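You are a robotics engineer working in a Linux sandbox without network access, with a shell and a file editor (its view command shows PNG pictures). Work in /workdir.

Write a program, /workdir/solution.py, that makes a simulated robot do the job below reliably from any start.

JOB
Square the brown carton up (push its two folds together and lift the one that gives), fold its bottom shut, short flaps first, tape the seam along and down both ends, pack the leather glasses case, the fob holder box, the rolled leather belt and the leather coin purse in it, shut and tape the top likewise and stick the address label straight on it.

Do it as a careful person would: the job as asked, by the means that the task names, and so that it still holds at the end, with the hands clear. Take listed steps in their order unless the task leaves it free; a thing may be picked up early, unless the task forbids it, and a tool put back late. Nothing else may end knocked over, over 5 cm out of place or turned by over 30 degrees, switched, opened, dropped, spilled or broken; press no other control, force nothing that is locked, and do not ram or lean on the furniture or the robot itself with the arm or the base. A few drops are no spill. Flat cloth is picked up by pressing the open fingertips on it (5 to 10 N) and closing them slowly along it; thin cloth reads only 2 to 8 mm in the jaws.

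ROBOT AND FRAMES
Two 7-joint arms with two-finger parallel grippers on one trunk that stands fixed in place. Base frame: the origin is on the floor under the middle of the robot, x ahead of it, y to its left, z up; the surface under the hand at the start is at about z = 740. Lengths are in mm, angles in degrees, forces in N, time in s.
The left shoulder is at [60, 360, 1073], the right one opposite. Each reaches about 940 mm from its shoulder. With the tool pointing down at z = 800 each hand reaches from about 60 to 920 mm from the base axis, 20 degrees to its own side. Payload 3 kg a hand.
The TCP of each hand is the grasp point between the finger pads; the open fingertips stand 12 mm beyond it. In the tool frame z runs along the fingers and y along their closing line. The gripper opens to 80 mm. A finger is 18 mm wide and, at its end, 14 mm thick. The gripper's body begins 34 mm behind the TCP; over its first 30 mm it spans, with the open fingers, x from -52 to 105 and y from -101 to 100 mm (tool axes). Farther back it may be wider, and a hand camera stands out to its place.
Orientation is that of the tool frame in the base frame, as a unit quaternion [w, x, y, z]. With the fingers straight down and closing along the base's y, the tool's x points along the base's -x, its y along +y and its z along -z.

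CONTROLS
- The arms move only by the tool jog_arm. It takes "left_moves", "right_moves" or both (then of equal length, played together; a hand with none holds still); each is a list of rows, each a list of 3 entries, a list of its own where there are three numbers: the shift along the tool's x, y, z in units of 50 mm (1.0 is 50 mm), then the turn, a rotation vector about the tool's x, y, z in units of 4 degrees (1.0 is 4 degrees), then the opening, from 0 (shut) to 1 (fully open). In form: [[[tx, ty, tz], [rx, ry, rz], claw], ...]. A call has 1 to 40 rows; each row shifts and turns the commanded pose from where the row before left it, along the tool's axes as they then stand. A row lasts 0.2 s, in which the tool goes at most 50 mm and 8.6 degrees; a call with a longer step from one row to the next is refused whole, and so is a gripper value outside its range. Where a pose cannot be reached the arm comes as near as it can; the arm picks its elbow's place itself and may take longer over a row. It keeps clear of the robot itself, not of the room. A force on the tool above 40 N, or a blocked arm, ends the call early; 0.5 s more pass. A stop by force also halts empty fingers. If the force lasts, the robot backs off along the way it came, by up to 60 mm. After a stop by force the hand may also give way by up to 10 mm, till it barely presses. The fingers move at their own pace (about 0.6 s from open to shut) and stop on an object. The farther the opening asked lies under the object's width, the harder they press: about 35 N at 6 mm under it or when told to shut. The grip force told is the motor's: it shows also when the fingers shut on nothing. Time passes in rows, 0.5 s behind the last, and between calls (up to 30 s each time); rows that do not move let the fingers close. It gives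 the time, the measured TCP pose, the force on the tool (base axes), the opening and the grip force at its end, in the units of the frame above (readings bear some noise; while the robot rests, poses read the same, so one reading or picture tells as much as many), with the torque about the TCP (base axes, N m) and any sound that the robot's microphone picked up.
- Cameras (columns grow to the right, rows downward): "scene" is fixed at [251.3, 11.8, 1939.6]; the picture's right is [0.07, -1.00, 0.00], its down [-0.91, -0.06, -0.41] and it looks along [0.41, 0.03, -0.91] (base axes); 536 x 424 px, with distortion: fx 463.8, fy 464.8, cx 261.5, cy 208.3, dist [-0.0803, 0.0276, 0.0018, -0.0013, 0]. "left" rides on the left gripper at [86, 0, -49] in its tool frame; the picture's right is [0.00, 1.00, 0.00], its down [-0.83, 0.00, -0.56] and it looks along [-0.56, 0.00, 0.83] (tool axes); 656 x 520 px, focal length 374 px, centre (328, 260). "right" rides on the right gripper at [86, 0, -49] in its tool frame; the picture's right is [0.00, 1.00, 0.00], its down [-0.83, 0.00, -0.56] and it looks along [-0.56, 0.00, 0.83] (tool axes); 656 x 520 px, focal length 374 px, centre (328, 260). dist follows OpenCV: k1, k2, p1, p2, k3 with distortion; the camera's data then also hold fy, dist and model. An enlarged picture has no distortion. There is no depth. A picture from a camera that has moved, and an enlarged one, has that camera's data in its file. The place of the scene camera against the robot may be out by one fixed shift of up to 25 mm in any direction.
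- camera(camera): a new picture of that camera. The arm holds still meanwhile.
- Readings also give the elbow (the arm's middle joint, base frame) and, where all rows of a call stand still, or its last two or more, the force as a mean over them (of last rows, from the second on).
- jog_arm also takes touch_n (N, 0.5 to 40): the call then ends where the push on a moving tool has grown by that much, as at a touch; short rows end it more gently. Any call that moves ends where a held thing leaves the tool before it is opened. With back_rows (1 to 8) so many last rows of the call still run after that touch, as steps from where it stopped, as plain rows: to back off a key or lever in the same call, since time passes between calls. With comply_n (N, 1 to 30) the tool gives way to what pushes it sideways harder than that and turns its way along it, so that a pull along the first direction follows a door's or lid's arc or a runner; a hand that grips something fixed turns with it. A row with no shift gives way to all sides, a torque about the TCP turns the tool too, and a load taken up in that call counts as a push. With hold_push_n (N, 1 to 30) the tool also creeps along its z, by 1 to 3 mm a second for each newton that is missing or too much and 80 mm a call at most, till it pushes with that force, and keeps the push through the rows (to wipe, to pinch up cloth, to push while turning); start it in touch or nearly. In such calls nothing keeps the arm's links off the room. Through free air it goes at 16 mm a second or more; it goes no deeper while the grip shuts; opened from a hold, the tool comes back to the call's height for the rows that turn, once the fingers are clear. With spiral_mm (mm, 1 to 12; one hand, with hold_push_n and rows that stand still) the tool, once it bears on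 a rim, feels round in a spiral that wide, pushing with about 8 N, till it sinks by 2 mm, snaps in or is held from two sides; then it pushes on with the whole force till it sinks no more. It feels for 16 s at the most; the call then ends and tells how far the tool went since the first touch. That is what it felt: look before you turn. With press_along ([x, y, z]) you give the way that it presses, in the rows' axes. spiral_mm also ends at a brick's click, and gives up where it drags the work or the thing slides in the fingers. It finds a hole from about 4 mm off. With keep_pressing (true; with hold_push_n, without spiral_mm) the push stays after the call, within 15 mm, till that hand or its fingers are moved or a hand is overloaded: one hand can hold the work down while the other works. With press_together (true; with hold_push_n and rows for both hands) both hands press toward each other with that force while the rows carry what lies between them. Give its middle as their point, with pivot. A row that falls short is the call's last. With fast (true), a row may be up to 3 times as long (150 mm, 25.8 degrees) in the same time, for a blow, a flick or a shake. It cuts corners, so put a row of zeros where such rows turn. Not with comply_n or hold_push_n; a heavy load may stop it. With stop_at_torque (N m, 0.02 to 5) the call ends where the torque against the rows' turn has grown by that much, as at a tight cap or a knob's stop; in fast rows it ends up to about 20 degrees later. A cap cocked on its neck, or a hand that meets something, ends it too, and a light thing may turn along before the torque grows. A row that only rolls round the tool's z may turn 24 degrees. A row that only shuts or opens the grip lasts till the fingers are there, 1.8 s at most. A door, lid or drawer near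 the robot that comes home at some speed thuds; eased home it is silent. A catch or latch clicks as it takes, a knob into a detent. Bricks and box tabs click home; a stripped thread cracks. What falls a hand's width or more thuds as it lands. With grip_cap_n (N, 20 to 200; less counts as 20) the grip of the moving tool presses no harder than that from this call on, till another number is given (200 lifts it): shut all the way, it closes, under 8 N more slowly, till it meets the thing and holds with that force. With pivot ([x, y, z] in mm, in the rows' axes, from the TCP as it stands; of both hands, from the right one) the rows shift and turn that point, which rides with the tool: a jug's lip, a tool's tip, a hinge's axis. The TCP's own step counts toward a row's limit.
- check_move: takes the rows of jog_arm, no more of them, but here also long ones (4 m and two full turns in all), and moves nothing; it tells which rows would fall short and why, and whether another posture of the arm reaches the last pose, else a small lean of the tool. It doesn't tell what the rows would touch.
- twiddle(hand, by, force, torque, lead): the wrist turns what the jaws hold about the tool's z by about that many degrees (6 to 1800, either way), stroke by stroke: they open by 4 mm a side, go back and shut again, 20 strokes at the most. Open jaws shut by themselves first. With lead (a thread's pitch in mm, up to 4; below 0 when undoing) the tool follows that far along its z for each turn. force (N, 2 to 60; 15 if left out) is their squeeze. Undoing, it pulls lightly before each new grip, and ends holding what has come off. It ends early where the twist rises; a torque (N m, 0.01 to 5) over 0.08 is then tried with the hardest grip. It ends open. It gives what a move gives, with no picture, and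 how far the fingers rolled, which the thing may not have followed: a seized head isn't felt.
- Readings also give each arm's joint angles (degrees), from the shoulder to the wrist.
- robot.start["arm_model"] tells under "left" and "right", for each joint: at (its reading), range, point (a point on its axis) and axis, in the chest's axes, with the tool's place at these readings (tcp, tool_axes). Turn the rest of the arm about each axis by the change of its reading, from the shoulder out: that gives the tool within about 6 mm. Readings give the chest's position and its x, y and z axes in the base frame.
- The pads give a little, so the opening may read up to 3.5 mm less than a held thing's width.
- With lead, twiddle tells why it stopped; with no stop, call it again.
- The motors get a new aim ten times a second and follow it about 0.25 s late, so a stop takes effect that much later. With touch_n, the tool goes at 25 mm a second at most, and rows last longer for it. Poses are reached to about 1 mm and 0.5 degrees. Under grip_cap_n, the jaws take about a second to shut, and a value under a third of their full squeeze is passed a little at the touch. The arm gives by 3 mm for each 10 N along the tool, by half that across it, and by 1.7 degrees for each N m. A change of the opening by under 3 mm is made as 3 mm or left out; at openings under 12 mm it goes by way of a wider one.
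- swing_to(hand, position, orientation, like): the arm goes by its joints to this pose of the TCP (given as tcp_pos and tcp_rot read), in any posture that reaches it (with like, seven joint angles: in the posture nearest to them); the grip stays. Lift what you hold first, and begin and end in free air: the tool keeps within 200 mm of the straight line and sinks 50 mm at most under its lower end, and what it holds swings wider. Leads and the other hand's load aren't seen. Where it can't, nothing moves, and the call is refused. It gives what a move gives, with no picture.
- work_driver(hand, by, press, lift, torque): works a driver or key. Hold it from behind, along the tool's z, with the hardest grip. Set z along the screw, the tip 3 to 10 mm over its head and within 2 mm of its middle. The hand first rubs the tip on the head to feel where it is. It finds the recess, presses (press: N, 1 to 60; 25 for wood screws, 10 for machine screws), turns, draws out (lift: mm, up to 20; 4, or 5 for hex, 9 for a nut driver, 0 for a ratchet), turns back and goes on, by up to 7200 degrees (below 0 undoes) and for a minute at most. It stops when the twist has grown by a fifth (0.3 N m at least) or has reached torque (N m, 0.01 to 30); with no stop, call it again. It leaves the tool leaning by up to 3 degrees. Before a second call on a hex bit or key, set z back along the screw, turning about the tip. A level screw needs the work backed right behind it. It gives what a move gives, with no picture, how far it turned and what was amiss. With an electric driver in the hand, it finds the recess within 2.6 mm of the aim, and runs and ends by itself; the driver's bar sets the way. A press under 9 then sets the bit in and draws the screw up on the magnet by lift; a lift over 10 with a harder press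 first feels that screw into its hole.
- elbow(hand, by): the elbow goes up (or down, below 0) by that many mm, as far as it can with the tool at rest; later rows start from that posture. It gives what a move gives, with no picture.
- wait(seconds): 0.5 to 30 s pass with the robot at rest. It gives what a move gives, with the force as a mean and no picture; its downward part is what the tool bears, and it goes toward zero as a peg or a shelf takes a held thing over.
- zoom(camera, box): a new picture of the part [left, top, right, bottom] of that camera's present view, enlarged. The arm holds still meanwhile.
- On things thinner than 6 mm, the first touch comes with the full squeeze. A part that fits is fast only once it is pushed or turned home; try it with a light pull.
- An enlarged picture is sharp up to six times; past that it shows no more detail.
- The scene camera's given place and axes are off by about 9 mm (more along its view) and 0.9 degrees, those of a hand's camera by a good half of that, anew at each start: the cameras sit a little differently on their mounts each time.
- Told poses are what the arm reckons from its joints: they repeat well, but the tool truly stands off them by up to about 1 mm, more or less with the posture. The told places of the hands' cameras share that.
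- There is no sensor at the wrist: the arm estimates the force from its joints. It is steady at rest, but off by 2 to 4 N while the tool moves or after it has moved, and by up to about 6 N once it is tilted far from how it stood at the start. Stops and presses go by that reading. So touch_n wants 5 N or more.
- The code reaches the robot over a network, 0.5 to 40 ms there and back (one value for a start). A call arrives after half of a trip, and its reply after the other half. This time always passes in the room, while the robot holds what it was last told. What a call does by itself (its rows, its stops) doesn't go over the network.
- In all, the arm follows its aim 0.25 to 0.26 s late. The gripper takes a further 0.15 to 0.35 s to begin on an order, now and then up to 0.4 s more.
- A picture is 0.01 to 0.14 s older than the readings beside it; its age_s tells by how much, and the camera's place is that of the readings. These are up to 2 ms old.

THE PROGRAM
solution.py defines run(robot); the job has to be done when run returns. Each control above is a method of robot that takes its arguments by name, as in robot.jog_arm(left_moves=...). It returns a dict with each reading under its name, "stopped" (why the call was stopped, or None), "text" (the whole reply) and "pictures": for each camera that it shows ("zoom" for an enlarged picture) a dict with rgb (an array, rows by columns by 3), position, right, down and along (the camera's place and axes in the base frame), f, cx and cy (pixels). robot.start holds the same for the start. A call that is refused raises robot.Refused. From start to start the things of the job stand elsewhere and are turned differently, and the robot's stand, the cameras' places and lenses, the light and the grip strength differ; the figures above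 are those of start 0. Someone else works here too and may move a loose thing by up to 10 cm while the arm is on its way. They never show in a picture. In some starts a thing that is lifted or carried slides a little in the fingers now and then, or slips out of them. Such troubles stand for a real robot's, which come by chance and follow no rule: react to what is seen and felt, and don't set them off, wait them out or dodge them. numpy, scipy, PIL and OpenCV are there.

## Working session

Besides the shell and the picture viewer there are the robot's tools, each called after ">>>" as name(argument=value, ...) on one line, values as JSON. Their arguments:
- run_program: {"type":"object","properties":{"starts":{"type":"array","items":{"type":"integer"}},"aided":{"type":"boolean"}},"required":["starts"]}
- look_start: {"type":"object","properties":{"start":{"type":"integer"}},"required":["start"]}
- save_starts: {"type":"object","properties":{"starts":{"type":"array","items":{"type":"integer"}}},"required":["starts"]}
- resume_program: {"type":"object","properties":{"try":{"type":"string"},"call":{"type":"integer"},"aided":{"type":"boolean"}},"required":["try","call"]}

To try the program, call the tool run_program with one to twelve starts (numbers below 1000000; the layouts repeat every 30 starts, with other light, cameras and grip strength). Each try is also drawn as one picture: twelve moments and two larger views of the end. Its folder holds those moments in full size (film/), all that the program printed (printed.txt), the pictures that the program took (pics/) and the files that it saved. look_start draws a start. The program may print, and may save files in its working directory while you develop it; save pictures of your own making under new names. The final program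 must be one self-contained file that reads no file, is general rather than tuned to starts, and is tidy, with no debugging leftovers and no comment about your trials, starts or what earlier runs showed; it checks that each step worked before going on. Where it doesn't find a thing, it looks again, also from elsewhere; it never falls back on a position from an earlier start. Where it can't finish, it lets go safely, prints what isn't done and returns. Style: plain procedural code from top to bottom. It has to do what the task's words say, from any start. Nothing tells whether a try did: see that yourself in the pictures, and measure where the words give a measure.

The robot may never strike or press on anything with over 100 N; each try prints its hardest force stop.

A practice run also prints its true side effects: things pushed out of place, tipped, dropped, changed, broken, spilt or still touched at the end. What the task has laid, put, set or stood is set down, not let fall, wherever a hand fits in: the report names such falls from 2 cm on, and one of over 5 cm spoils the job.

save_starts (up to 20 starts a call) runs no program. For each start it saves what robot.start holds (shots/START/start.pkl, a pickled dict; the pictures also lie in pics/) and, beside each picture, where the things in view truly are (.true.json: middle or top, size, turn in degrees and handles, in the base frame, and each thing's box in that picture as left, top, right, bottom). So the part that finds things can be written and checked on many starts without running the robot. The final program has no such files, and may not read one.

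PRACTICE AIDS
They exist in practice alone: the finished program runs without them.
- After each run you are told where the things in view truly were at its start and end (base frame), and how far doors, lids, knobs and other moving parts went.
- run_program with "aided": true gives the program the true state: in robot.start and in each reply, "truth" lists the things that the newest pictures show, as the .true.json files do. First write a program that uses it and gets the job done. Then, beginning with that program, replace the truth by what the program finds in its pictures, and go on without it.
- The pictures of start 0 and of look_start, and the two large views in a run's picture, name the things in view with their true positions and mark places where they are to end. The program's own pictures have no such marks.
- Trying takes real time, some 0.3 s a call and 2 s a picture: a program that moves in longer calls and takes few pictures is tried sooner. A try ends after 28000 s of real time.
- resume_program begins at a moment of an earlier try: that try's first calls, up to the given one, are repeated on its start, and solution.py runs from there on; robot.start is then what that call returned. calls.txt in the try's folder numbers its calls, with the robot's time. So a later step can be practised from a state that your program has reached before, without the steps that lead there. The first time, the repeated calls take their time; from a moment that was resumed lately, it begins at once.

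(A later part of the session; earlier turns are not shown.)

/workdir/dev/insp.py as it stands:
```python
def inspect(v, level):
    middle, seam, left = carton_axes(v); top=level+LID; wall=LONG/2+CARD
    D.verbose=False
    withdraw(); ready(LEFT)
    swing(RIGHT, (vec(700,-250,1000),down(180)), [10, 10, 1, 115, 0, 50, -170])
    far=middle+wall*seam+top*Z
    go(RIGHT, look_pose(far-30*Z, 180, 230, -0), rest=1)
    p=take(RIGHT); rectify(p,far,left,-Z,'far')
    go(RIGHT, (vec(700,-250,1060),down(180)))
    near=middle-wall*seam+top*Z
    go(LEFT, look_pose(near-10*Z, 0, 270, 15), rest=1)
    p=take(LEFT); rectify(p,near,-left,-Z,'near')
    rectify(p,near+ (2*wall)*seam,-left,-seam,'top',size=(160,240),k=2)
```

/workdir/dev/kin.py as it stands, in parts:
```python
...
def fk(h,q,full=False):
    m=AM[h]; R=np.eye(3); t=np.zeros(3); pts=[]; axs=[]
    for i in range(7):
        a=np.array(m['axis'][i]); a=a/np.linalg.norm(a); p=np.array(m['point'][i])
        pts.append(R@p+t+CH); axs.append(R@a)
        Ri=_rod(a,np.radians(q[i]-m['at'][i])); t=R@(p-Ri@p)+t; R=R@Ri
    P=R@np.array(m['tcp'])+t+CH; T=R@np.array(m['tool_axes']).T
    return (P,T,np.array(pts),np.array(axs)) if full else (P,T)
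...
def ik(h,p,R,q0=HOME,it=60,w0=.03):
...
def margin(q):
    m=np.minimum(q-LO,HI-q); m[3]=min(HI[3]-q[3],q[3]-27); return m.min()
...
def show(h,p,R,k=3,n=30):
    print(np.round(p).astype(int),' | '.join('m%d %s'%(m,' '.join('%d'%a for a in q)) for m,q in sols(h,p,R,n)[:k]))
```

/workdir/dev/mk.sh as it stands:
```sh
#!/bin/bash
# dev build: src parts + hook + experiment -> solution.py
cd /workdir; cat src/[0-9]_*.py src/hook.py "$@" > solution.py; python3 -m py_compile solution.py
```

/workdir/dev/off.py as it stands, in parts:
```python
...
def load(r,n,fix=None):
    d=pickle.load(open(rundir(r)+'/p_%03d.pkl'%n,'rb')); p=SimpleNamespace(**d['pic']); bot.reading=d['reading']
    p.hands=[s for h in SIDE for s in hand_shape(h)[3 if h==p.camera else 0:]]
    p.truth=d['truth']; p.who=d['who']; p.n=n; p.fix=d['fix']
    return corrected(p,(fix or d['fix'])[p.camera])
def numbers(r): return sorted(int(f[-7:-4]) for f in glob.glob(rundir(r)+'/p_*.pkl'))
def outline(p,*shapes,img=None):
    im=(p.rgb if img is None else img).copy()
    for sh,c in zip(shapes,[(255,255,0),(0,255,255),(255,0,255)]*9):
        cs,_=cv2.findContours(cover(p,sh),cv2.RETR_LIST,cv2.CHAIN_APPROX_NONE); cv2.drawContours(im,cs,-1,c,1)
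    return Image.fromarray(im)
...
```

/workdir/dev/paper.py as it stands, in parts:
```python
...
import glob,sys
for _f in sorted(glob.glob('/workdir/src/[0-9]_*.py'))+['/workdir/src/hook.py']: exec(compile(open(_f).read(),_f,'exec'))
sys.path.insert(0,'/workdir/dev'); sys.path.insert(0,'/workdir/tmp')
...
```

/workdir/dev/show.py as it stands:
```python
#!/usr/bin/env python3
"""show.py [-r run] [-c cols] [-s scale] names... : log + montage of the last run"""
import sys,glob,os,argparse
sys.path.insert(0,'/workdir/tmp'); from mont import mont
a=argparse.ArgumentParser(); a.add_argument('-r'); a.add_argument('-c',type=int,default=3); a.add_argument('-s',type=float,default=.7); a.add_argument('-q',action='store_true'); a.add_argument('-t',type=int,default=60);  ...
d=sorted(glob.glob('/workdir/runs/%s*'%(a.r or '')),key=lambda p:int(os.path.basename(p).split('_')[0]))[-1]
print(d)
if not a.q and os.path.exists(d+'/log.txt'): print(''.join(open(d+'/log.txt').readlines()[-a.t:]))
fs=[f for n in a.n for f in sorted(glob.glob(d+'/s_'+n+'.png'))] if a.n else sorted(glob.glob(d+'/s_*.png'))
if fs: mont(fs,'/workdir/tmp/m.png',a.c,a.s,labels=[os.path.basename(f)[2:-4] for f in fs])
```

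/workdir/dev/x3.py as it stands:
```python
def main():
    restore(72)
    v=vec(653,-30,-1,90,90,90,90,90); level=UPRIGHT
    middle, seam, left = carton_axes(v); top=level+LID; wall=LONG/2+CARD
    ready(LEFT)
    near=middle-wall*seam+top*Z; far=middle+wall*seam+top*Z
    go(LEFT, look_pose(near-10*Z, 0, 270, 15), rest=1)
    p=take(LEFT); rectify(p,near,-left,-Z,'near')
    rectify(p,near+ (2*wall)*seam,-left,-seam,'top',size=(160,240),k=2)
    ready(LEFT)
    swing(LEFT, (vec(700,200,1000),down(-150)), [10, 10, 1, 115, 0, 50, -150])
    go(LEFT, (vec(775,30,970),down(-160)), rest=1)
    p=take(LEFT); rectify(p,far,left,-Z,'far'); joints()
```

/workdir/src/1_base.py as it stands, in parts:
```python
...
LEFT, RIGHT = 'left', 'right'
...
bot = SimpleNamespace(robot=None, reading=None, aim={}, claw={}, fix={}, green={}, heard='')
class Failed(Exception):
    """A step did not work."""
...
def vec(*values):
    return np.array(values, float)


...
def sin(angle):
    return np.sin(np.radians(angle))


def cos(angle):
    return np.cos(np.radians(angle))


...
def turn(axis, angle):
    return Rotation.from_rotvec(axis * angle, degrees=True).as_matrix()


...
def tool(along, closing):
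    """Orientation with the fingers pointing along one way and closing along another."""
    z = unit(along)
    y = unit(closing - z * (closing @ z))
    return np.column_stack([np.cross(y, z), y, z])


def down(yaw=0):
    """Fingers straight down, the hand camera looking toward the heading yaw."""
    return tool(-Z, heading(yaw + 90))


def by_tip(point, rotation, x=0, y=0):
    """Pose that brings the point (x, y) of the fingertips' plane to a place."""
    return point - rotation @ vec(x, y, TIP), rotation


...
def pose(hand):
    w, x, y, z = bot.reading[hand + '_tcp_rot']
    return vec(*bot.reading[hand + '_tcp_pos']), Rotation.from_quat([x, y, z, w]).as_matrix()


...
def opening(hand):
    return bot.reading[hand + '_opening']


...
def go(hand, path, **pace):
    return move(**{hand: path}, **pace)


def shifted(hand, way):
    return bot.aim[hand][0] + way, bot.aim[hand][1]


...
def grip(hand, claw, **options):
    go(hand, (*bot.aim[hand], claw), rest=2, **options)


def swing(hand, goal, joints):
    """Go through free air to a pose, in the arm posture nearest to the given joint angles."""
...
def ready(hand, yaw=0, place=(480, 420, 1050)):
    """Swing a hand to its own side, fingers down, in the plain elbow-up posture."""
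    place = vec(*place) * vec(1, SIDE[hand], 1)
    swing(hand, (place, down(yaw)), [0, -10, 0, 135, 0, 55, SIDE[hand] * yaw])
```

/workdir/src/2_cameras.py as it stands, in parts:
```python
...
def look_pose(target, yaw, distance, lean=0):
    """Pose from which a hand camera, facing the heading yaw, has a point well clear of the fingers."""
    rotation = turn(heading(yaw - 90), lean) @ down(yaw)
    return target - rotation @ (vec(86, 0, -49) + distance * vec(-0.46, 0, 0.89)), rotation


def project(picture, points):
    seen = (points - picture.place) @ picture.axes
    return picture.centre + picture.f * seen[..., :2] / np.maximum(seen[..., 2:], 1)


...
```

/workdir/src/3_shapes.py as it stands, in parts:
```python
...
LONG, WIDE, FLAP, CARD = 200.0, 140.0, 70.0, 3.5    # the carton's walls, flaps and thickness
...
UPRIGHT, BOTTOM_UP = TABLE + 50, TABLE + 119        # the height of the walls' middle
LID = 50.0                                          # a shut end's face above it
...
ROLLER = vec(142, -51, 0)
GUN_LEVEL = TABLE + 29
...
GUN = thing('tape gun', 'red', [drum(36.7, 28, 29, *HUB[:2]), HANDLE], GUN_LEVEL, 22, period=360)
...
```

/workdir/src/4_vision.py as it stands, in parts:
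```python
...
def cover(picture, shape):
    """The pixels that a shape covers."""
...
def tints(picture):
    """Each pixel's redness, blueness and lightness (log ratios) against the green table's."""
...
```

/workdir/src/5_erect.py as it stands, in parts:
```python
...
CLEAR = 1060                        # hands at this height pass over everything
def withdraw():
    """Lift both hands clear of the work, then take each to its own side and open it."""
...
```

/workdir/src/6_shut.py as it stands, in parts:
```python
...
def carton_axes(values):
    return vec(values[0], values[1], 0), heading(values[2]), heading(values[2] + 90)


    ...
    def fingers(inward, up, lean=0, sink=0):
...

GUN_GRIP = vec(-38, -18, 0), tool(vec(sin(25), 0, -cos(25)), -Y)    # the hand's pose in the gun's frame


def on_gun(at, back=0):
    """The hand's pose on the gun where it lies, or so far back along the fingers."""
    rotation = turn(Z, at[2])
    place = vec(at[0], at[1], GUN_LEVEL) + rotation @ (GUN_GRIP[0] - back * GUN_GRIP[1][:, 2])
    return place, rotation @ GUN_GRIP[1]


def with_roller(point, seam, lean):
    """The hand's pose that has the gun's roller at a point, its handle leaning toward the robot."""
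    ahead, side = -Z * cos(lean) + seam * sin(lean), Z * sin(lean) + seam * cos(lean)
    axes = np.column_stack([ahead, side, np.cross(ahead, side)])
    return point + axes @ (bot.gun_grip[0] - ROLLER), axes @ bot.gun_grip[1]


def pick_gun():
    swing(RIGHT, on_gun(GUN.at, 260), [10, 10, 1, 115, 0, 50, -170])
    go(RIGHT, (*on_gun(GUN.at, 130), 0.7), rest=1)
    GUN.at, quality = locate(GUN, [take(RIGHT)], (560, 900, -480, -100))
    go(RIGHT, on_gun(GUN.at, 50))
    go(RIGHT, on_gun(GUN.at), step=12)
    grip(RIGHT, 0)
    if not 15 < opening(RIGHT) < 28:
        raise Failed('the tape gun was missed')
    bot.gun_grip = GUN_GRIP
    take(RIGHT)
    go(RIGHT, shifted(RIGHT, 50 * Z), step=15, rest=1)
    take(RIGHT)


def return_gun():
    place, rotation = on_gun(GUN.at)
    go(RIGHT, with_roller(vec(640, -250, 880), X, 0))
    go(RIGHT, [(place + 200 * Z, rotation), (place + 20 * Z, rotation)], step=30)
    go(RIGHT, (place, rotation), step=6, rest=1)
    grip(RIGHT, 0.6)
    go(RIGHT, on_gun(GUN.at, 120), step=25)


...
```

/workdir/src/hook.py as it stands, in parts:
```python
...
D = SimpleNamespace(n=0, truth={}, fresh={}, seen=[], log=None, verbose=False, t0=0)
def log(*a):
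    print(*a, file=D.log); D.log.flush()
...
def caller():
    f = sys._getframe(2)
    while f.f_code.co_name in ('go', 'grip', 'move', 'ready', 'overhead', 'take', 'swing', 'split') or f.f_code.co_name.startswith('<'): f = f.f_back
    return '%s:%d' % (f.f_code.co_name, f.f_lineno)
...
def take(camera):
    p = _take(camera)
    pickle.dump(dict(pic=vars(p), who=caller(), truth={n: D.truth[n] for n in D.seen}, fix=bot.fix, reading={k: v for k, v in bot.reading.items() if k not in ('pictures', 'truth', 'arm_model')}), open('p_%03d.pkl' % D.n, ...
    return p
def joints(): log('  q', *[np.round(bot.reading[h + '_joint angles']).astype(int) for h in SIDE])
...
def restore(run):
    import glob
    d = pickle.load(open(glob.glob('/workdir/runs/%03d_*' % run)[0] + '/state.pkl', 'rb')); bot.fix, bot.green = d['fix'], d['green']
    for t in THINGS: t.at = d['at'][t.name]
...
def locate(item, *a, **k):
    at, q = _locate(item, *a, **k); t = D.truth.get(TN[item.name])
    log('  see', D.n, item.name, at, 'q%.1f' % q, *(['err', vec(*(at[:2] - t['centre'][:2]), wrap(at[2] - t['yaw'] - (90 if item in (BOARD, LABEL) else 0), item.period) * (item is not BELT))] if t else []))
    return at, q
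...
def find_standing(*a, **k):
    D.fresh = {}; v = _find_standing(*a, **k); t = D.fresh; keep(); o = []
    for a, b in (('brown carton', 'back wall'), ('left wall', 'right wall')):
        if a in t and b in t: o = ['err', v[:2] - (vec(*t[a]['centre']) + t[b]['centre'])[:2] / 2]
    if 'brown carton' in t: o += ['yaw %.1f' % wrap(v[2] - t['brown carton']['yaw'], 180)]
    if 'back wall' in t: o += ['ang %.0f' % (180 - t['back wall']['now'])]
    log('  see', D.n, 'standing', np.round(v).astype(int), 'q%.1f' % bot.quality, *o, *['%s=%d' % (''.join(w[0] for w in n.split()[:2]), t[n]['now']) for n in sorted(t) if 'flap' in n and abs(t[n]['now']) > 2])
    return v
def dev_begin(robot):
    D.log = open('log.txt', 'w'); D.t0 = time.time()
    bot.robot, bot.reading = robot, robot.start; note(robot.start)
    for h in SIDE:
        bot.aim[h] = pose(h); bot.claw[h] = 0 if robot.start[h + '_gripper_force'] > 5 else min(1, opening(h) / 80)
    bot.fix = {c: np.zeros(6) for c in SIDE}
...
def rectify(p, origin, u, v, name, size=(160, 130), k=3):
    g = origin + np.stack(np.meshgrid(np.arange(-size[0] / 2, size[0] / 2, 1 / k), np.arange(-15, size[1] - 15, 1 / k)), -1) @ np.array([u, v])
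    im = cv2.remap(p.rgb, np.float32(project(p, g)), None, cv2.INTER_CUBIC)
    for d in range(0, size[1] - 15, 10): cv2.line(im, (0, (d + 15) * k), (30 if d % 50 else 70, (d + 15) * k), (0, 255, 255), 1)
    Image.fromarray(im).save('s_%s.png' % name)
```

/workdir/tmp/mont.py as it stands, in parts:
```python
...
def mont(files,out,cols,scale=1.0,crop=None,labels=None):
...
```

View /workdir/tmp/m.png

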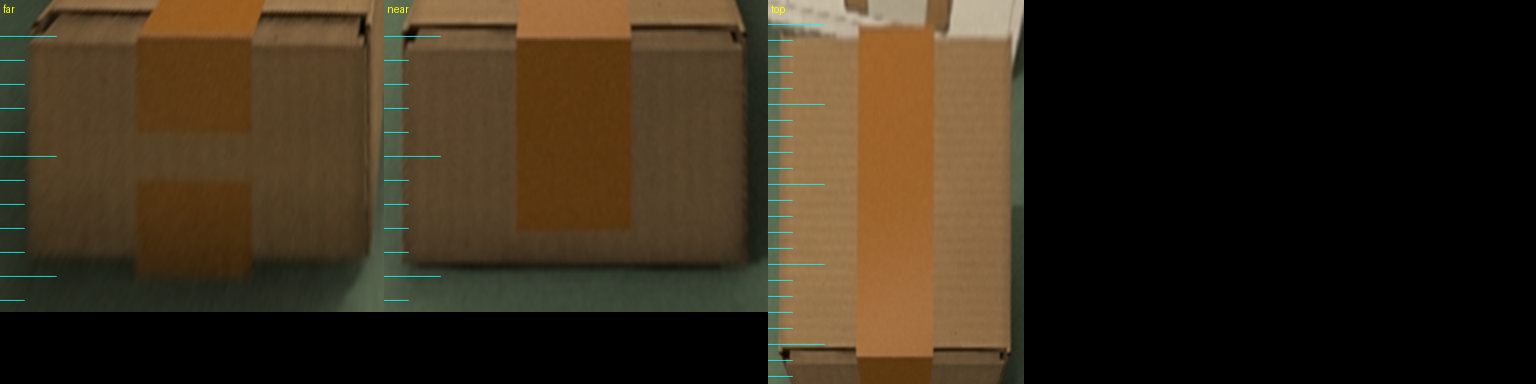

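```bash
cd /workdir; cat dev/kin.py; cat tmp/k6.py | head -40
```

```text
import numpy as np, pickle
from scipy.spatial.transform import Rotation as Rot
from scipy.optimize import least_squares
_s=pickle.load(open('/workdir/shots/0/start.pkl','rb')); AM=_s['arm_model']; CH=np.array([0,0,1072.9])
def _rod(a,t):
    K=np.array([[0,-a[2],a[1]],[a[2],0,-a[0]],[-a[1],a[0],0]]); return np.eye(3)+np.sin(t)*K+(1-np.cos(t))*K@K
def fk(h,q,full=False):
    m=AM[h]; R=np.eye(3); t=np.zeros(3); pts=[]; axs=[]
    for i in range(7):
        a=np.array(m['axis'][i]); a=a/np.linalg.norm(a); p=np.array(m['point'][i])
        pts.append(R@p+t+CH); axs.append(R@a)
        Ri=_rod(a,np.radians(q[i]-m['at'][i])); t=R@(p-Ri@p)+t; R=R@Ri
    P=R@np.array(m['tcp'])+t+CH; T=R@np.array(m['tool_axes']).T
    return (P,T,np.array(pts),np.array(axs)) if full else (P,T)
LO=np.array([r[0] for r in AM['right']['range']]); HI=np.array([r[1] for r in AM['right']['range']])
HOME=np.array([15,-5,5,126,0,59,20.])
def ik(h,p,R,q0=HOME,it=60,w0=.03):
    q=np.array(q0,float); mid=(LO+HI)/2
    for k in range(it):
        P,T,pts,axs=fk(h,q,True)
        e=np.r_[(p-P)/300,Rot.from_matrix(R@T.T).as_rotvec()]
        J=np.vstack([np.cross(axs,P-pts).T/300,axs.T])
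        u=(q-mid)/((HI-LO)/2); g=-np.sign(u)*np.abs(u)**7
        Ji=J.T@np.linalg.inv(J@J.T+2e-3*np.eye(6))
        N=np.eye(7)-np.linalg.pinv(J)@J
        d=Ji@e+(N@g)*(w0*10 if k<it-8 else 0)
        d*=min(1,.3/max(1e-9,np.abs(d).max()))
        q=np.clip(q+np.degrees(d),LO,HI)
    P,T=fk(h,q)
    return q,np.linalg.norm(p-P)+5*np.degrees(np.linalg.norm(Rot.from_matrix(R@T.T).as_rotvec()))
def margin(q):
    m=np.minimum(q-LO,HI-q); m[3]=min(HI[3]-q[3],q[3]-27); return m.min()
def path(h,poses,q0=HOME,verbose=True):
    q=np.array(q0,float); p0,R0=fk(h,q); out=[]
    for p,R in poses:
        p=np.array(p,float); rv=Rot.from_matrix(R0.T@R).as_rotvec(); n=int(max(1,np.linalg.norm(p-p0)/50,np.linalg.norm(rv)/.2)); worst=0; mm=99
        for i in range(1,n+1):
            q,e=ik(h,p0+(p-p0)*i/n,R0@Rot.from_rotvec(rv*i/n).as_matrix(),q,it=14); worst=max(worst,e); mm=min(mm,margin(q))
        p0,R0=p,R; out.append((q,worst,mm))
        if verbose:
            pts=fk(h,q,True)[2]
            print(h[0],np.round(p).astype(int),'q',np.round(q).astype(int),'err %.0f marg %.0f'%(worst,mm),'elb',np.round(pts[3]).astype(int),'wr',np.round(pts[5]).astype(int))
    return out
def best(h,poses,n=14,seed=0,show=2):
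    """postures for a chain of poses with the widest joint margin"""
    rs=np.random.RandomState(seed); res=[]; s=1 if h=='right' else -1
    for k in range(n):
        q0=HOME*np.array([s,1,s,1,1,1,1])+rs.randn(7)*np.array([35,20,35,15,50,25,90])
        q,e=ik(h,np.array(poses[0][0],float),poses[0][1],np.clip(q0,LO+5,HI-5),it=50)
        if e>2: continue
        if any(np.abs(q-r[2]).max()<25 for r in res): continue
        o=path(h,poses,q,False)
        res.append((max(x[1] for x in o),min(x[2] for x in o),q,o[-1][0]))
    res.sort(key=lambda r:(r[0]>3,-r[1],r[0]))
    for r in res[:show]:
        pts=fk(h,r[2],True)[2]
        print(' ',h[0],'err %.0f marg %.0f'%r[:2],np.round(r[2]).astype(int),'->',np.round(r[3]).astype(int),'elb',np.round(pts[3]).astype(int))
    if not res: print(' ',h[0],'none')
    return res
def sols(h,p,R,n=60,seed=0):
    rs=np.random.RandomState(seed); out=[]
    for k in range(n):
        q0=LO+(HI-LO)*rs.uniform(.08,.92,7); q0[1]=rs.uniform(-40,70); q0[0]=rs.uniform(-90,90); q0[2]=rs.uniform(-90,90)
        q,e=ik(h,np.array(p,float),R,q0,it=45,w0=.02)
        if e<1.5: out.append((margin(q),q))
    out.sort(key=lambda t:-t[0]); res=[]
    for m,q in out:
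        if all(np.abs(q-r[1]).max()>45 for r in res): res.append((m,q))
    return res
def show(h,p,R,k=3,n=30):
    print(np.round(p).astype(int),' | '.join('m%d %s'%(m,' '.join('%d'%a for a in q)) for m,q in sols(h,p,R,n)[:k]))
exec(open('/workdir/dev/off.py').read()); import kin
for h,s in SIDE.items():
  for way,r in ((-77,165),(-90,165),(-90,70)):
    along=s*heading(way)*cos(10)-Z*sin(10); R=tool(along,np.cross(along,Z)); print(h,way,'xz',R[2,0].round(1),end=' '); kin.show(h,*by_tip(vec(660,0,875)-s*heading(way)*r,R,9))
kin.show('left',*look_pose(vec(660,-35,860),-65,420));kin.show('right',*look_pose(vec(680,0,790),65,420));kin.show('right',*look_pose(vec(700,0,860),65,420))
```

```bash
cd /workdir; cat >> dev/kin.py <<'E'
def swivel(h,p,R,q0,steps=(-90,-60,-30,0,30,60,90)):
    """walk the null space from q0; joint 3 changes by the steps"""
    def solve(q,q3):
        f=lambda x:(lambda P,T:np.r_[(p-P)/300,Rot.from_matrix(R@T.T).as_rotvec()])(*fk(h,np.r_[x[:2],q3,x[2:]]))
        r=least_squares(f,np.r_[q[:2],q[3:]]); return np.r_[r.x[:2],q3,r.x[2:]],np.abs(r.fun).max()
    q,e=ik(h,p,R,q0,w0=0); out=[]
    def null(q,d):
        P,T,pts,axs=fk(h,q,True); J=np.vstack([np.cross(axs,P-pts).T/300,axs.T]); n=np.linalg.svd(J)[2][-1]
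        return n*np.sign(n@d)
    for sgn in (-1,1):
        qq=q.copy(); d=np.array([0,0,sgn,0,0,0,0.]); d=null(qq,d); L=[]
        for k in range(1,61):
            d=null(qq,d); qq=qq+3*d
            for _ in range(2):
                P,T,pts,axs=fk(h,qq,True); J=np.vstack([np.cross(axs,P-pts).T/300,axs.T]); qq=qq+np.degrees(np.linalg.pinv(J)@np.r_[(p-P)/300,Rot.from_matrix(R@T.T).as_rotvec()])
            if k%10==0: L.append(qq.copy())
        out=L[::-1]+[q] if sgn<0 else out+L
    for q in out:
        if margin(q)>-12: print('   ',np.round(q).astype(int),'m%.0f'%margin(q),'elb',np.round(fk(h,q,True)[2][3]).astype(int))
E
cat > tmp/k7.py <<'E'
exec(open('/workdir/dev/paper.py').read()); import kin
bot.gun_grip=GUN_GRIP
for top in 840,909:
  for a,u,l,q in ((-105,-46,55,[23,-1,7,152,127,52,-204]),(-105,-46,48,[23,-1,7,152,127,52,-204])):
    print(top,a,u,l); kin.swivel('right',*with_roller(vec(648+a,-35,top+u),X,l),q)
E
python3 tmp/k7.py
```

```text
840 -105 -46 55
    [ 128   62  -80  162  163   92 -178] m1 elb [ -53  -85 1207]
    [ 124   42  -83  160  151   84 -194] m13 elb [   7 -133 1301]
    [ 117   21  -82  158  142   73 -209] m0 elb [  75 -212 1364]
    [ 101    7  -68  156  138   64 -218] m-9 elb [ 122 -276 1382]
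    [  80    4  -48  156  137   62 -221] m-12 elb [ 134 -294 1384]
    [  37    3   -5  156  137   60 -209] m0 elb [ 143 -307 1384]
840 -105 -46 48
    [ 123   45  -86  158  145   84 -183] m16 elb [   4 -125 1292]
    [ 120   24  -87  155  137   71 -196] m13 elb [  66 -205 1361]
    [ 109    6  -78  153  132   59 -207] m2 elb [ 120 -286 1385]
    [  88    3  -57  153  131   57 -209] m-0 elb [ 131 -304 1387]
    [  67    2  -36  153  131   56 -210] m-1 elb [ 135 -309 1387]
    [  45    2  -15  153  131   55 -210] m-1 elb [ 137 -312 1387]
    [  24    1    6  153  131   55 -209] m0 elb [ 138 -315 1387]
    [   3    2   28  153  131   54 -211] m-2 elb [ 140 -317 1387]
    [ -18    2   49  153  131   54 -212] m-3 elb [ 143 -322 1386]
    [ -39    5   70  152  130   52 -213] m-4 elb [ 151 -335 1385]
909 -105 -46 55
    [  78  -13  -45  155  132   44 -220] m-11 elb [ 114 -387 1394]
    [  57  -10  -24  156  133   48 -216] m-7 elb [  97 -364 1397]
    [  36  -10   -3  157  133   50 -214] m-5 elb [  85 -347 1398]
    [  15  -10   18  157  133   53 -209] m0 elb [  73 -330 1398]
    [  -6  -13   39  158  134   56 -208] m1 elb [  57 -307 1395]
    [ -25  -20   59  159  136   62 -202] m7 elb [  29 -267 1384]
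    [ -38  -35   74  160  140   73 -192] m14 elb [ -21 -197 1344]
    [ -43  -55   83  162  149   84 -178] m12 elb [ -71 -128 1261]
    [ -43  -75   90  164  161   92 -163] m3 elb [-105  -90 1153]
    [ -42  -95   97  165  174   97 -147] m-10 elb [-119  -89 1037]
909 -105 -46 48
    [ 104  -27  -71  150  127   28 -218] m-9 elb [ 165 -459 1366]
    [  87  -16  -54  152  125   38 -209] m0 elb [ 124 -406 1390]
    [  66  -12  -34  153  125   43 -205] m4 elb [ 103 -376 1396]
    [  45  -10  -13  153  126   46 -202] m7 elb [  89 -356 1398]
    [  24  -10    8  154  126   49 -200] m9 elb [  78 -339 1398]
    [   3  -12   29  154  127   52 -197] m12 elb [  64 -320 1397]
    [ -17  -16   50  155  128   57 -194] m15 elb [  44 -289 1391]
    [ -35  -27   67  156  131   66 -186] m18 elb [   8 -231 1369]
    [ -44  -46   77  158  137   79 -175] m16 elb [ -39 -153 1305]
    [ -47  -66   83  160  148   91 -162] m14 elb [ -74  -94 1208]
    [ -48  -86   89  162  161  100 -147] m3 elb [ -89  -70 1094]
```

```bash
cd /workdir; python3 - <<'E'
s=open('dev/x3.py').read()
open('dev/x3.py','w').write('''def main():
    restore(72); bot.gun_grip=GUN_GRIP
    values=vec(651,-35,0,90,32,89,32,89); level=UPRIGHT
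    middle, seam, left = carton_axes(values)
    top, wall = level + LID, LONG / 2 + CARD
    def roller(along, up, lean=0):
        return with_roller(middle + along * seam + (top + up) * Z, seam, lean)
    def beside(up, aside=0):
        point = middle - 10 * seam + (62 + aside) * left + (top + up) * Z
        return (*by_tip(point, tool(-Z * cos(33) - left * sin(33), seam), x=9), 1)
    bot.aim[LEFT]=beside(-9)[:2]; bot.claw[LEFT]=1; bot.aim[RIGHT]=roller(-96,9,38)
    go(RIGHT, [roller(-wall - a, u, l) for a,u,l in ((2,6,40),(8,0,43),(10,-10,45),(4,-20,45),(1,-28,45))], step=4, sweep=2, rest=1)
    D.verbose=True; bot.heard=''
    for d,l in (31,45),(34,45),(37,45),(40,45),(43,45),(46,45),(49,45),(49,42),(49,39):
        go(RIGHT, roller(-wall-1,-d,l), step=4, sweep=2); joints()
        if 'snap' in bot.heard: break
    D.verbose=False
    go(RIGHT, [roller(-wall - 45, -d, l), roller(-wall - 80, -d, 25), roller(-wall - 120, -d, 5)], step=8, sweep=3)
    go(RIGHT, roller(-wall - 90, 30, 5), step=25)
    go(LEFT, [beside(40), beside(120, 200)], step=30)
    return_gun()
    v=find_standing(level, vec(*values[:4], 90, 90, 90, 90)); inspect(v,level)
''')
E
dev/mk.sh dev/insp.py dev/x3.py
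```

```text
(no output)
```

>>> resume_program(try="078_start4", call=437)

```text
start 4: the program ran to its end; ended at 769 s after 25 calls; force stops 0; side effects: none; picture: runs/081_start4/film.png
truly, at the start (base frame, mm): brown carton middle [712.0, 93.0, 742.0], turned -81.0 degrees; leather glasses case middle [825.0, 335.0, 761.0], turned -93.0 degrees; brown carton inside top [670.0, 86.0, 813.0], turned -81.0 degrees; fob holder box middle [730.0, 335.0, 763.0], turned -86.0 degrees; rolled leather belt middle [635.0, 385.0, 760.0], turned 120.0 degrees; leather coin purse middle [638.0, 285.0, 757.0], turned -2.0 degrees; address label middle [773.0, -411.0, 815.0], turned -112.0 degrees; brown carton back bottom flap middle [650.0, -58.0, 751.0], turned to 0.0 degrees (shut 90.0, open 0.0); brown carton right bottom flap middle [659.0, -88.0, 744.0], turned to -0.0 degrees (shut 90.0, open 0.0); brown carton back wall middle [733.0, -46.0, 751.0], turned to 178.0 degrees (shut 90.0, open 0.0); red tape gun middle [725.0, -253.0, 769.0], turned 3.0 degrees; brown carton front bottom flap middle [629.0, 80.0, 742.0], turned to 0.0 degrees (shut 90.0, open 0.0); brown carton left bottom flap middle [628.0, 110.0, 748.0], turned to 0.0 degrees (shut 90.0, open 0.0); brown carton back top flap middle [816.0, -33.0, 751.0], turned to 0.0 degrees (shut 90.0, open 0.0); brown carton left wall middle [707.0, 122.0, 748.0], turned to 2.0 degrees (shut 90.0, open 0.0)
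truly, at the end (base frame, mm): brown carton middle [654.0, 42.0, 790.0], turned -1.0 degrees; address label middle [773.0, -411.0, 815.0], turned -112.0 degrees; brown carton left top flap middle [586.0, -28.0, 834.0], turned to 90.0 degrees (shut 90.0, open 0.0); brown carton left wall middle [551.0, -27.0, 790.0], turned to 89.9 degrees (shut 90.0, open 0.0); brown carton back top flap middle [652.0, -66.0, 838.0], turned to 90.3 degrees (shut 90.0, open 0.0); brown carton front top flap middle [653.0, 7.0, 838.0], turned to 90.3 degrees (shut 90.0, open 0.0); brown carton back wall middle [651.0, -101.0, 790.0], turned to 90.1 degrees (shut 90.0, open 0.0); red tape gun middle [727.0, -252.0, 769.0], turned 3.0 degrees; brown carton right top flap middle [719.0, -31.0, 834.0], turned to 90.0 degrees (shut 90.0, open 0.0); brown carton front bottom flap middle [653.0, 7.0, 742.0], turned to 90.0 degrees (shut 90.0, open 0.0); label feeder middle [797.0, -421.0, 777.0], turned -112.0 degrees; brown carton right wall middle [754.0, -32.0, 790.0], turned to 89.9 degrees (shut 90.0, open 0.0)
truly, parts that move: brown carton back bottom flap turns from 90 (shut) to 0 (open) degrees: 0 at the start, 0 to 0 on the way, 0 at the end; brown carton right bottom flap turns from 90 (shut) to 0 (open) degrees: -0 at the start, -0 to -0 on the way, -0 at the end; brown carton back wall turns from 90 (shut) to 0 (open) degrees: 178 at the start, 90.1 to 178 on the way, 90.1 at the end; brown carton front bottom flap turns from 90 (shut) to 0 (open) degrees: 0 at the start, 0 to 90 on the way, 90 at the end; brown carton left bottom flap turns from 90 (shut) to 0 (open) degrees: 0 at the start, 0 to 0 on the way, 0 at the end; brown carton back top flap turns from 90 (shut)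 to 0 (open) degrees: 0 at the start, 0 to 90.3 on the way, 90.3 at the end; brown carton left wall turns from 90 (shut) to 0 (open) degrees: 2 at the start, 2 to 89.9 on the way, 89.9 at the end; brown carton front top flap turns from 90 (shut) to 0 (open) degrees: 90.3 at the start, 90.3 to 90.3 on the way, 90.3 at the end
```

```bash
cd /workdir; python3 dev/show.py -c 4 -s 0.8 far near top | sed 's/ [a-z][bt][f]=[0-9]*//g'
```

```text
/workdir/runs/081_start4
  ! 1 ['heard: rip, rip, snap']
1 main:1275 r (440 -36 963) e(-3 -1 0) F(-6 4 1) o22 
2 main:1278 r (440 -36 962) e(-3 -1 3) F(-10 4 8) o22 
  q [-19  49  48 110  -5  24 -70] [  23   -2    7  151  125   52 -200]
  ! 3 ['heard: rip']
3 main:1278 r (440 -36 957) e(-3 -1 -0) F(-4 4 -3) o22 [  23   -1    7  151  126   52 -201]
  q [-20  49  48 110  -5  24 -70] [  23   -1    7  151  126   52 -201]
  ! 4 ['heard: snap']
4 main:1278 r (440 -36 953) e(-2 -1 -0) F(-3 3 -2) o22 [  23    0    7  151  126   53 -202]
  q [-19  49  48 110  -5  24 -70] [  23    0    7  151  126   53 -202]
  see 17 standing [653 -31  -1  90  87  90  90  90] q1.7
real s 53 robot s 769 calls 25
```

View /workdir/tmp/m.png

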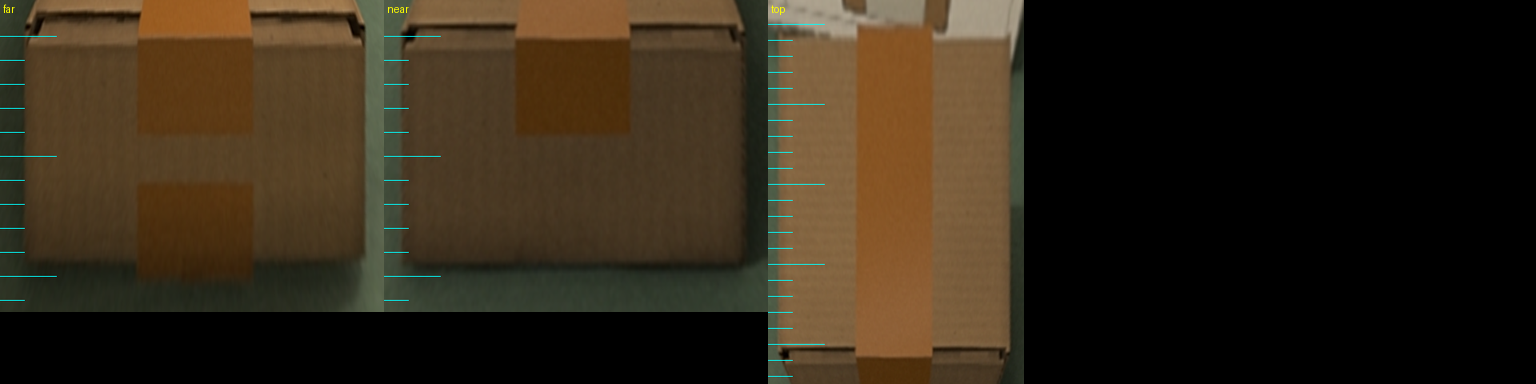

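```bash
cd /workdir; cat > tmp/t1.py <<'E'
exec(open('/workdir/dev/off.py').read())
def carton_profile(p, v, level, face):
    middle, seam, left = carton_axes(v); wall=LONG/2+CARD
    if face==0: pts=[middle+s*seam+(level+LID)*Z for s in range(-90,91,20)]
    else: pts=[middle+face*wall*seam+(level+LID-d)*Z for d in (12,30,50,70)]
    red,blue,light=tints(p); img=red-blue
    out=[]
    for c in pts:
        f=lambda ws:np.median(cv2.remap(img,np.float32(project(p,np.array([[c+w*left for w in ws]]))),None,cv2.INTER_LINEAR))
        out.append(f([-16,-13,-10,-7,7,10,13,16])-f([-48,-44,-40,-36,36,40,44,48]))
    return np.round(np.array(out)*100).astype(int)
for r,v in (77,(652,-30,-2)),(81,(653,-31,-1)),(76,(652,-30,-2)):
    for n in numbers(r):
        p=load(r,n)
        if r==76 and n<80: continue
        print(r,n,p.camera,p.place.round(), 'far',carton_profile(p,v,790,1),'top',carton_profile(p,v,790,0),'near',carton_profile(p,v,790,-1))
E
python3 tmp/t1.py
```

```text
77 5 right [ 856.  -32. 1020.] far [-1  1  1 69] top [71 72 74 74 78 76 76 73 11  0] near [69 71 73 76]
77 9 right [ 370.  -27. 1037.] far [ 0 62 58 54] top [25 21 28 37 50 57 59 61 15 -1] near [103   0   1   0]
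81 16 left [ 566.  148. 1172.] far [ 75  68   0 -25] top [72 71 72 71 70 70 72 76 76 72] near [70 70  7 -9]
81 17 right [ 572. -205. 1166.] far [ 22  15  -2 -11] top [-10   9  31  45  54  56  51  43  28  17] near [ -7 -14   1  13]
81 22 right [ 857.  -31. 1017.] far [62 58  0 70] top [73 71 72 75 77 77 76 73 73 68] near [71 70 76 75]
81 25 left [ 357.  -27. 1036.] far [58 58 58 53] top [24 25 35 45 52 56 58 58 58 65] near [99 99 -1  0]
76 87 left [ 567.  148. 1174.] far [ 0 -2 -1 -3] top [74 73 73 73 71 72 72 77 13  0] near [ 63  61   4 -19]
76 88 right [ 572. -206. 1169.] far [0 1 1 2] top [-11   8  29  44  54  56  50  43   8   0] near [ -1 -10   1   9]
```

```bash
cd /workdir; cat > tmp/t2.py <<'E'
exec(open('/workdir/dev/off.py').read())
ims=[]
for n in 61,63,68:
    p=load(76,n); place,R=pose(RIGHT)
    sh=[(s-GUN_GRIP[0])@GUN_GRIP[1]@R.T+place for s in GUN.shape]
    ims.append(outline(p,sh))
for i,im in enumerate(ims): im.save('/workdir/tmp/g%d.png'%i)
mont(['/workdir/tmp/g%d.png'%i for i in range(3)],'/workdir/tmp/m.png',3,.7)
E
python3 tmp/t2.py
```

```text
(no output)
```

View /workdir/tmp/m.png

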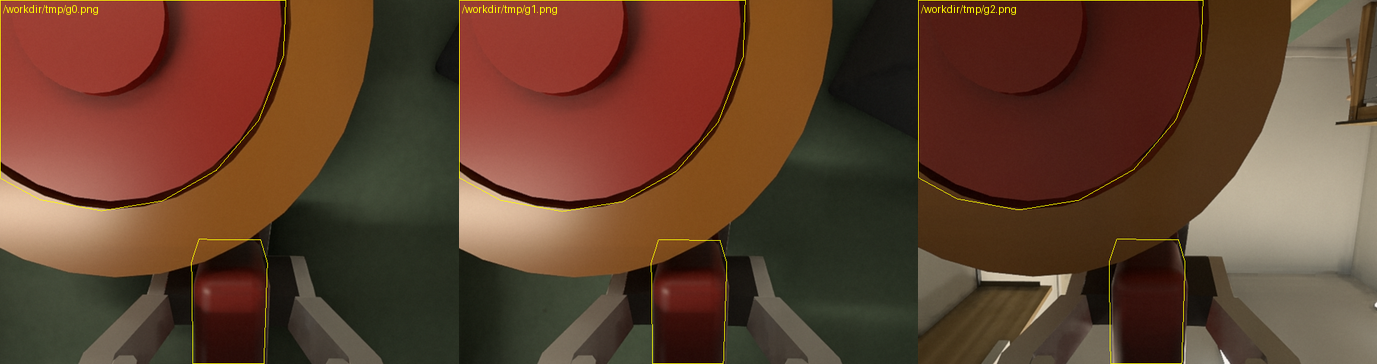

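```bash
cd /workdir; python3 - <<'E'
s=open('src/6_shut.py').read()
s=s[:s.index("GUN_GRIP = ")]
s+='''GUN_GRIP = vec(-38, -18, 0), tool(vec(sin(25), 0, -cos(25)), -Y)    # the hand's pose in the gun's frame
GUN_PLACES = 560, 900, -500, -100
GUN_POSTURE = [10, 10, 1, 115, 0, 50, -170]


def on_gun(at, back=0):
    """The hand's pose on the gun where it lies, or so far back along the fingers."""
    rotation = turn(Z, at[2])
    place = vec(at[0], at[1], GUN_LEVEL) + rotation @ (GUN_GRIP[0] - back * GUN_GRIP[1][:, 2])
    return place, rotation @ GUN_GRIP[1]


def with_roller(point, seam, lean):
    """The hand's pose that has the gun's roller at a point, its handle leaning toward the robot."""
    ahead, side = -Z * cos(lean) + seam * sin(lean), Z * sin(lean) + seam * cos(lean)
    axes = np.column_stack([ahead, side, np.cross(ahead, side)])
    return point + axes @ (GUN_GRIP[0] - ROLLER), axes @ GUN_GRIP[1]


def gun_slip():
    """How far the held gun's red hub lies, on average, from where it belongs in the hand."""
    picture, (place, rotation) = take(RIGHT), pose(RIGHT)
    hub = cover(picture, [(GUN.shape[0] - GUN_GRIP[0]) @ GUN_GRIP[1] @ rotation.T + place])
    red, green, blue = cv2.GaussianBlur(picture.rgb, (0, 0), 2).transpose(2, 0, 1).astype(int)
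    wrong = (hub > 0) != (red - green > 3 * abs(green - blue))
    return (wrong & (cv2.dilate(hub, np.ones((101, 101))) > 0)).sum() / 4200


def pick_gun():
    swing(RIGHT, on_gun(GUN.at, 260), GUN_POSTURE)
    for back in 260, 130, 80, 80:
        aimed = GUN.at
        go(RIGHT, (*on_gun(aimed, back), 0.7), rest=1)
        at, quality = locate(GUN, [take(RIGHT)], GUN_PLACES)
        if quality < 0.8:
            raise Failed('the tape gun was not found')
        GUN.at = at
        if back == 80 and (abs(at - aimed) < 4).all():
            break
    go(RIGHT, on_gun(GUN.at, 40), step=25)
    if go(RIGHT, on_gun(GUN.at), step=6, touch_n=15):
        grip(RIGHT, 0)
    if not 15 < opening(RIGHT) < 28:
        raise Failed('the tape gun was missed')
    go(RIGHT, [shifted(RIGHT, 30 * Z), shifted(RIGHT, 220 * Z)], step=20)


def return_gun(home):
    place, rotation = on_gun(home)
    swing(RIGHT, with_roller(vec(600, -270, 980), X, 0), [20, 20, 10, 120, 80, 40, -130])
    go(RIGHT, [(place + 220 * Z, rotation), (place + 25 * Z, rotation)], step=30)
    go(RIGHT, (place - 10 * Z, rotation), step=3, touch_n=10)
    grip(RIGHT, 0.6)
    go(RIGHT, on_gun(home, 120), step=25)
    GUN.at = home


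def lay_tape(values, level):
    """Roll tape up the far wall, along the seam and down the near wall, and cut it there.

    The left hand holds the flaps down, first across the seam ahead of the roller and then beside it."""
    middle, seam, left = carton_axes(values)
    top, wall = level + LID, LONG / 2 + CARD
    rest = np.clip(min(values[4], values[6]) - 3, 15, 75)

    def roller(along, up, lean=0):
        return with_roller(middle + along * seam + (top + up) * Z, seam, lean)

    def across(up, claw, aside=0):
        point = middle - 70 * seam + aside * left + (top + up) * Z
        return (*by_tip(point, turn(left, -12) @ tool(-Z, left), x=9), claw)

    def edge(fold):
        return WIDE / 2 + CARD * cos(fold) - FLAP * sin(fold)

    def closing(fold):
        """The fingers follow the flaps' edges inward as they press them down."""
        half = np.clip(edge(fold) - max(edge(rest) - 40, -5), 8, 40)
        return across((FLAP - max(0, half - edge(fold)) / sin(fold)) * cos(fold) + 2 * sin(fold) - 3, half / 40)

    def beside(up, aside=0):
        point = middle - 10 * seam + (62 + aside) * left + (top + up) * Z
        return (*by_tip(point, tool(-Z * cos(33) - left * sin(33), seam), x=9), 1)

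    go(RIGHT, with_roller(vec(740, -190, top + 30), seam, 10), rest=1)
    if gun_slip() > 99:
        raise Failed('the tape gun slid in the fingers')
    go(LEFT, [across(120, 1), across(FLAP * cos(rest) + 12, 1)])
    go(LEFT, [closing(fold) for fold in np.linspace(rest, 85, 12)] + [across(-9, 0.2)], step=4, rest=1)
    go(RIGHT, [roller(wall + 25, 20, 10), roller(wall + 20, -49)], rest=1)
    for gap in 0, -4, -8:
        if hears('rip', RIGHT, roller(wall + gap, -49), step=3, rest=2):
            break
    else:
        raise Failed('the tape did not catch on the far wall')
    go(RIGHT, [roller(wall + along, up) for along, up in
               ((gap, -12), (3, 3), (0, 14), (-7, 11), (-12, 8), (-45, 8))], step=4)
    go(LEFT, [across(40, 0.2), across(70, 1, 200), beside(60, 120), beside(20)], step=30)
    go(LEFT, beside(-9), step=6, rest=1)
    go(RIGHT, [roller(-20, 8, 25), roller(-96, 8, 40)], step=6, sweep=3)
    down_wall = (2, 6, 43), (8, 0, 47), (10, -10, 51), (4, -20, 55), (0, -30, 55), (0, -47, 55), (5, -47, 42)
    cutting = (45, -47, 42), (80, -47, 25), (120, -47, 5)
    bot.heard = ''
    for path, step in (down_wall, 3), (cutting, 8):
        go(RIGHT, [roller(-wall - gap, up, lean) for gap, up, lean in path], step=step, sweep=step / 2)
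    if 'snap' not in bot.heard:
        raise Failed('the tape was not cut')
    go(RIGHT, roller(-wall - 90, 40, 5), step=25)
    go(LEFT, [beside(40), beside(120, 200)], step=30)


def taped(values, level):
    """Look whether tape covers the seam and 40 mm of each end wall."""
    middle, seam, left = carton_axes(values)
    top, end = middle + (level + LID) * Z, (LONG / 2 + CARD) * seam

    def contrast(picture, spot):
        red, blue, _ = tints(picture)
        strip = np.float32(project(picture, spot + np.outer([-15, -10, 10, 15, -46, -38, 38, 46], left)))
        orange = cv2.remap(red - blue, strip[None], None, cv2.INTER_LINEAR)[0]
        return np.median(orange[:4]) - np.median(orange[4:])

    withdraw()
    swing(RIGHT, (vec(680, -240, 1050), down(180)), GUN_POSTURE)
    go(RIGHT, look_pose(top + end - 30 * Z, 180, 230), rest=1)
    far = take(RIGHT)
    go(RIGHT, (vec(660, -260, CLEAR), down(180)))
    ready(LEFT)
    go(LEFT, look_pose(top - end - 10 * Z, 0, 270, 15), rest=1)
    near = take(LEFT)
    found = [max(contrast(far, top + along * seam), contrast(near, top + along * seam)) for along in range(-90, 91, 20)]
    found += [contrast(picture, top + side * end - depth * Z)
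              for picture, side in ((far, 1), (near, -1)) for depth in (14, 32)]
    bot.quality = np.round(100 * vec(*found))
    return min(found) > 0.2


def tape_end(values, level):
    withdraw()
    ready(LEFT)
    pick_gun()
    lay_tape(values, level)
    return_gun(GUN.at)
    return find_standing(level, vec(*values[:4], 90, 90, 90, 90))
'''
open('src/6_shut.py','w').write(s)
s=open('src/1_base.py').read()
s=s.replace('''def shifted(hand, way):''','''def hears(sound, hand, path, **pace):
    """Move a hand, and tell whether a sound came with it."""
    bot.heard = ''
    go(hand, path, **pace)
    return sound in bot.heard


def shifted(hand, way):''')
open('src/1_base.py','w').write(s)
s=open('src/hook.py').read()
s=s.replace("('go', 'grip', 'move',","('go', 'hears', 'grip', 'move',")
s=s.replace("def dev_begin(robot):","""_gun_slip, _taped = gun_slip, taped
def gun_slip():
    d = _gun_slip(); log('  slip', D.n, '%.1f' % d); return d
def taped(v, level):
    n = D.n; ok = _taped(v, level); log('  taped', D.n, ok, bot.quality.astype(int))
    import glob
    middle, seam, left = carton_axes(v); tag = 'T' if level == UPRIGHT else 'B'
    for f, e, name in zip(sorted(glob.glob('p_*.pkl'))[-2:], (1, -1), ('far', 'near')):
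        rectify(SimpleNamespace(**pickle.load(open(f, 'rb'))['pic']), middle + (level + LID) * Z + e * 103.5 * seam, e * left, -Z, name + tag, k=2)
    return ok
def dev_begin(robot):""")
open('src/hook.py','w').write(s)
E
cat > tmp/t2.py <<'E'
exec(open('/workdir/dev/off.py').read())
for r,n in (76,61),(76,63),(76,68):
    p=load(r,n); take=lambda h:p; print(gun_slip())
    G0=GUN_GRIP
    for dp,a in (vec(2,0,0),0),(vec(-2,0,0),0),(vec(0,0,2),0),(vec(0,0,-2),0),(0*X,2),(0*X,-2):
        GUN_GRIP=G0[0]+dp,turn(Y,a)@G0[1]; print('   %.1f'%gun_slip(),end='')
    GUN_GRIP=G0; print()
E
python3 tmp/t2.py; cat > tmp/k7.py <<'E'
exec(open('/workdir/dev/paper.py').read()); import kin
kin.show('right',*with_roller(vec(600, -270, 980), X, 0)); print(with_roller(vec(600, -270, 980), X, 0)[0])
kin.path('right',[with_roller(vec(740,-190,870),X,10),with_roller(vec(600, -270, 980), X, 0),(on_gun(vec(727,-253,3))[0]+220*Z,on_gun(vec(727,-253,3))[1])],[10,30,10,90,30,50,-120])
E
python3 tmp/k7.py
```

```text
0.5995238095238096
   1.8   1.0   0.4   0.9   1.4   0.6
0.585952380952381
   1.8   0.9   0.4   0.9   1.5   0.5
0.6616666666666666
   1.5   1.4   0.6   0.8   1.1   1.0
[ 633 -270 1160] m66 55 20 -74 107 77 101 -121 | m65 11 7 -21 108 65 88 -117 | m64 -38 7 31 109 60 83 -115
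[ 633. -270. 1160.]
r [ 741 -190 1053] q [ -13   29   17   95   64   68 -128] err 0 marg 65 elb [ 282 -387 1311] wr [ 649 -355 1175]
r [ 633 -270 1160] q [ -22    7   14  109   62   86 -117] err 0 marg 65 elb [ 177 -387 1377] wr [ 554 -441 1283]
r [ 690 -273  989] q [ -11   13   18  124  -16   19 -163] err 0 marg 43 elb [ 209 -362 1364] wr [ 528 -308 1141]
```

```bash
cd /workdir; python3 - <<'E'
s=open('src/6_shut.py').read()
a=s.index("def gun_slip():"); b=s.index("def pick_gun():")
s=s[:a]+'''def held_hub():
    """The pixels of the held gun's red hub in the hand's camera; they change if the gun slides."""
    picture, (place, rotation) = take(RIGHT), pose(RIGHT)
    hub = cover(picture, [(GUN.shape[0] - GUN_GRIP[0]) @ GUN_GRIP[1] @ rotation.T + place])
    red, green, blue = cv2.GaussianBlur(picture.rgb, (0, 0), 2).transpose(2, 0, 1).astype(int)
    return (red - green > 3 * abs(green - blue)) & (cv2.dilate(hub, np.ones((101, 101))) > 0)


'''+s[b:]
s=s.replace("""    go(RIGHT, [shifted(RIGHT, 30 * Z), shifted(RIGHT, 220 * Z)], step=20)
""","""    hub = held_hub()
    go(RIGHT, [shifted(RIGHT, 30 * Z), shifted(RIGHT, 220 * Z)], step=20)
    return hub
""")
s=s.replace("def lay_tape(values, level):","def lay_tape(values, level, hub):")
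s=s.replace("""    go(RIGHT, with_roller(vec(740, -190, top + 30), seam, 10), rest=1)
    if gun_slip() > 99:
        raise Failed('the tape gun slid in the fingers')
""","""    go(RIGHT, with_roller(vec(740, -190, top + 30), seam, 10))
""")
s=s.replace("""    for gap in 0, -4, -8:""","""    if gun_slid(hub):
        raise Failed('the tape gun slid in the fingers')
    for gap in 0, -4, -8:""")
s=s.replace("def pick_gun():",'''def gun_slid(hub):
    bot.quality = (held_hub() != hub).sum()
    return bot.quality > 7000


def pick_gun():''')
s=s.replace("""    pick_gun()
    lay_tape(values, level)
""","""    lay_tape(values, level, pick_gun())
""")
s=s.replace("[20, 20, 10, 120, 80, 40, -130]","[0, 7, 0, 108, 65, 88, -117]")
open('src/6_shut.py','w').write(s)
s=open('src/hook.py').read()
s=s.replace("""_gun_slip, _taped = gun_slip, taped
def gun_slip():
    d = _gun_slip(); log('  slip', D.n, '%.1f' % d); return d""","""_gun_slid, _taped = gun_slid, taped
def gun_slid(hub):
    d = _gun_slid(hub); log('  slip', D.n, bot.quality); return d""")
open('src/hook.py','w').write(s)
E
cat > dev/x3.py <<'E'
def main():
    restore(72)
    v=vec(651,-35,0,90,32,89,32,89)
    D.verbose=True
    v=tape_end(v,UPRIGHT); D.verbose=False; joints(); taped(v,UPRIGHT)
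E
dev/mk.sh dev/x3.py
```

```text
(no output)
```

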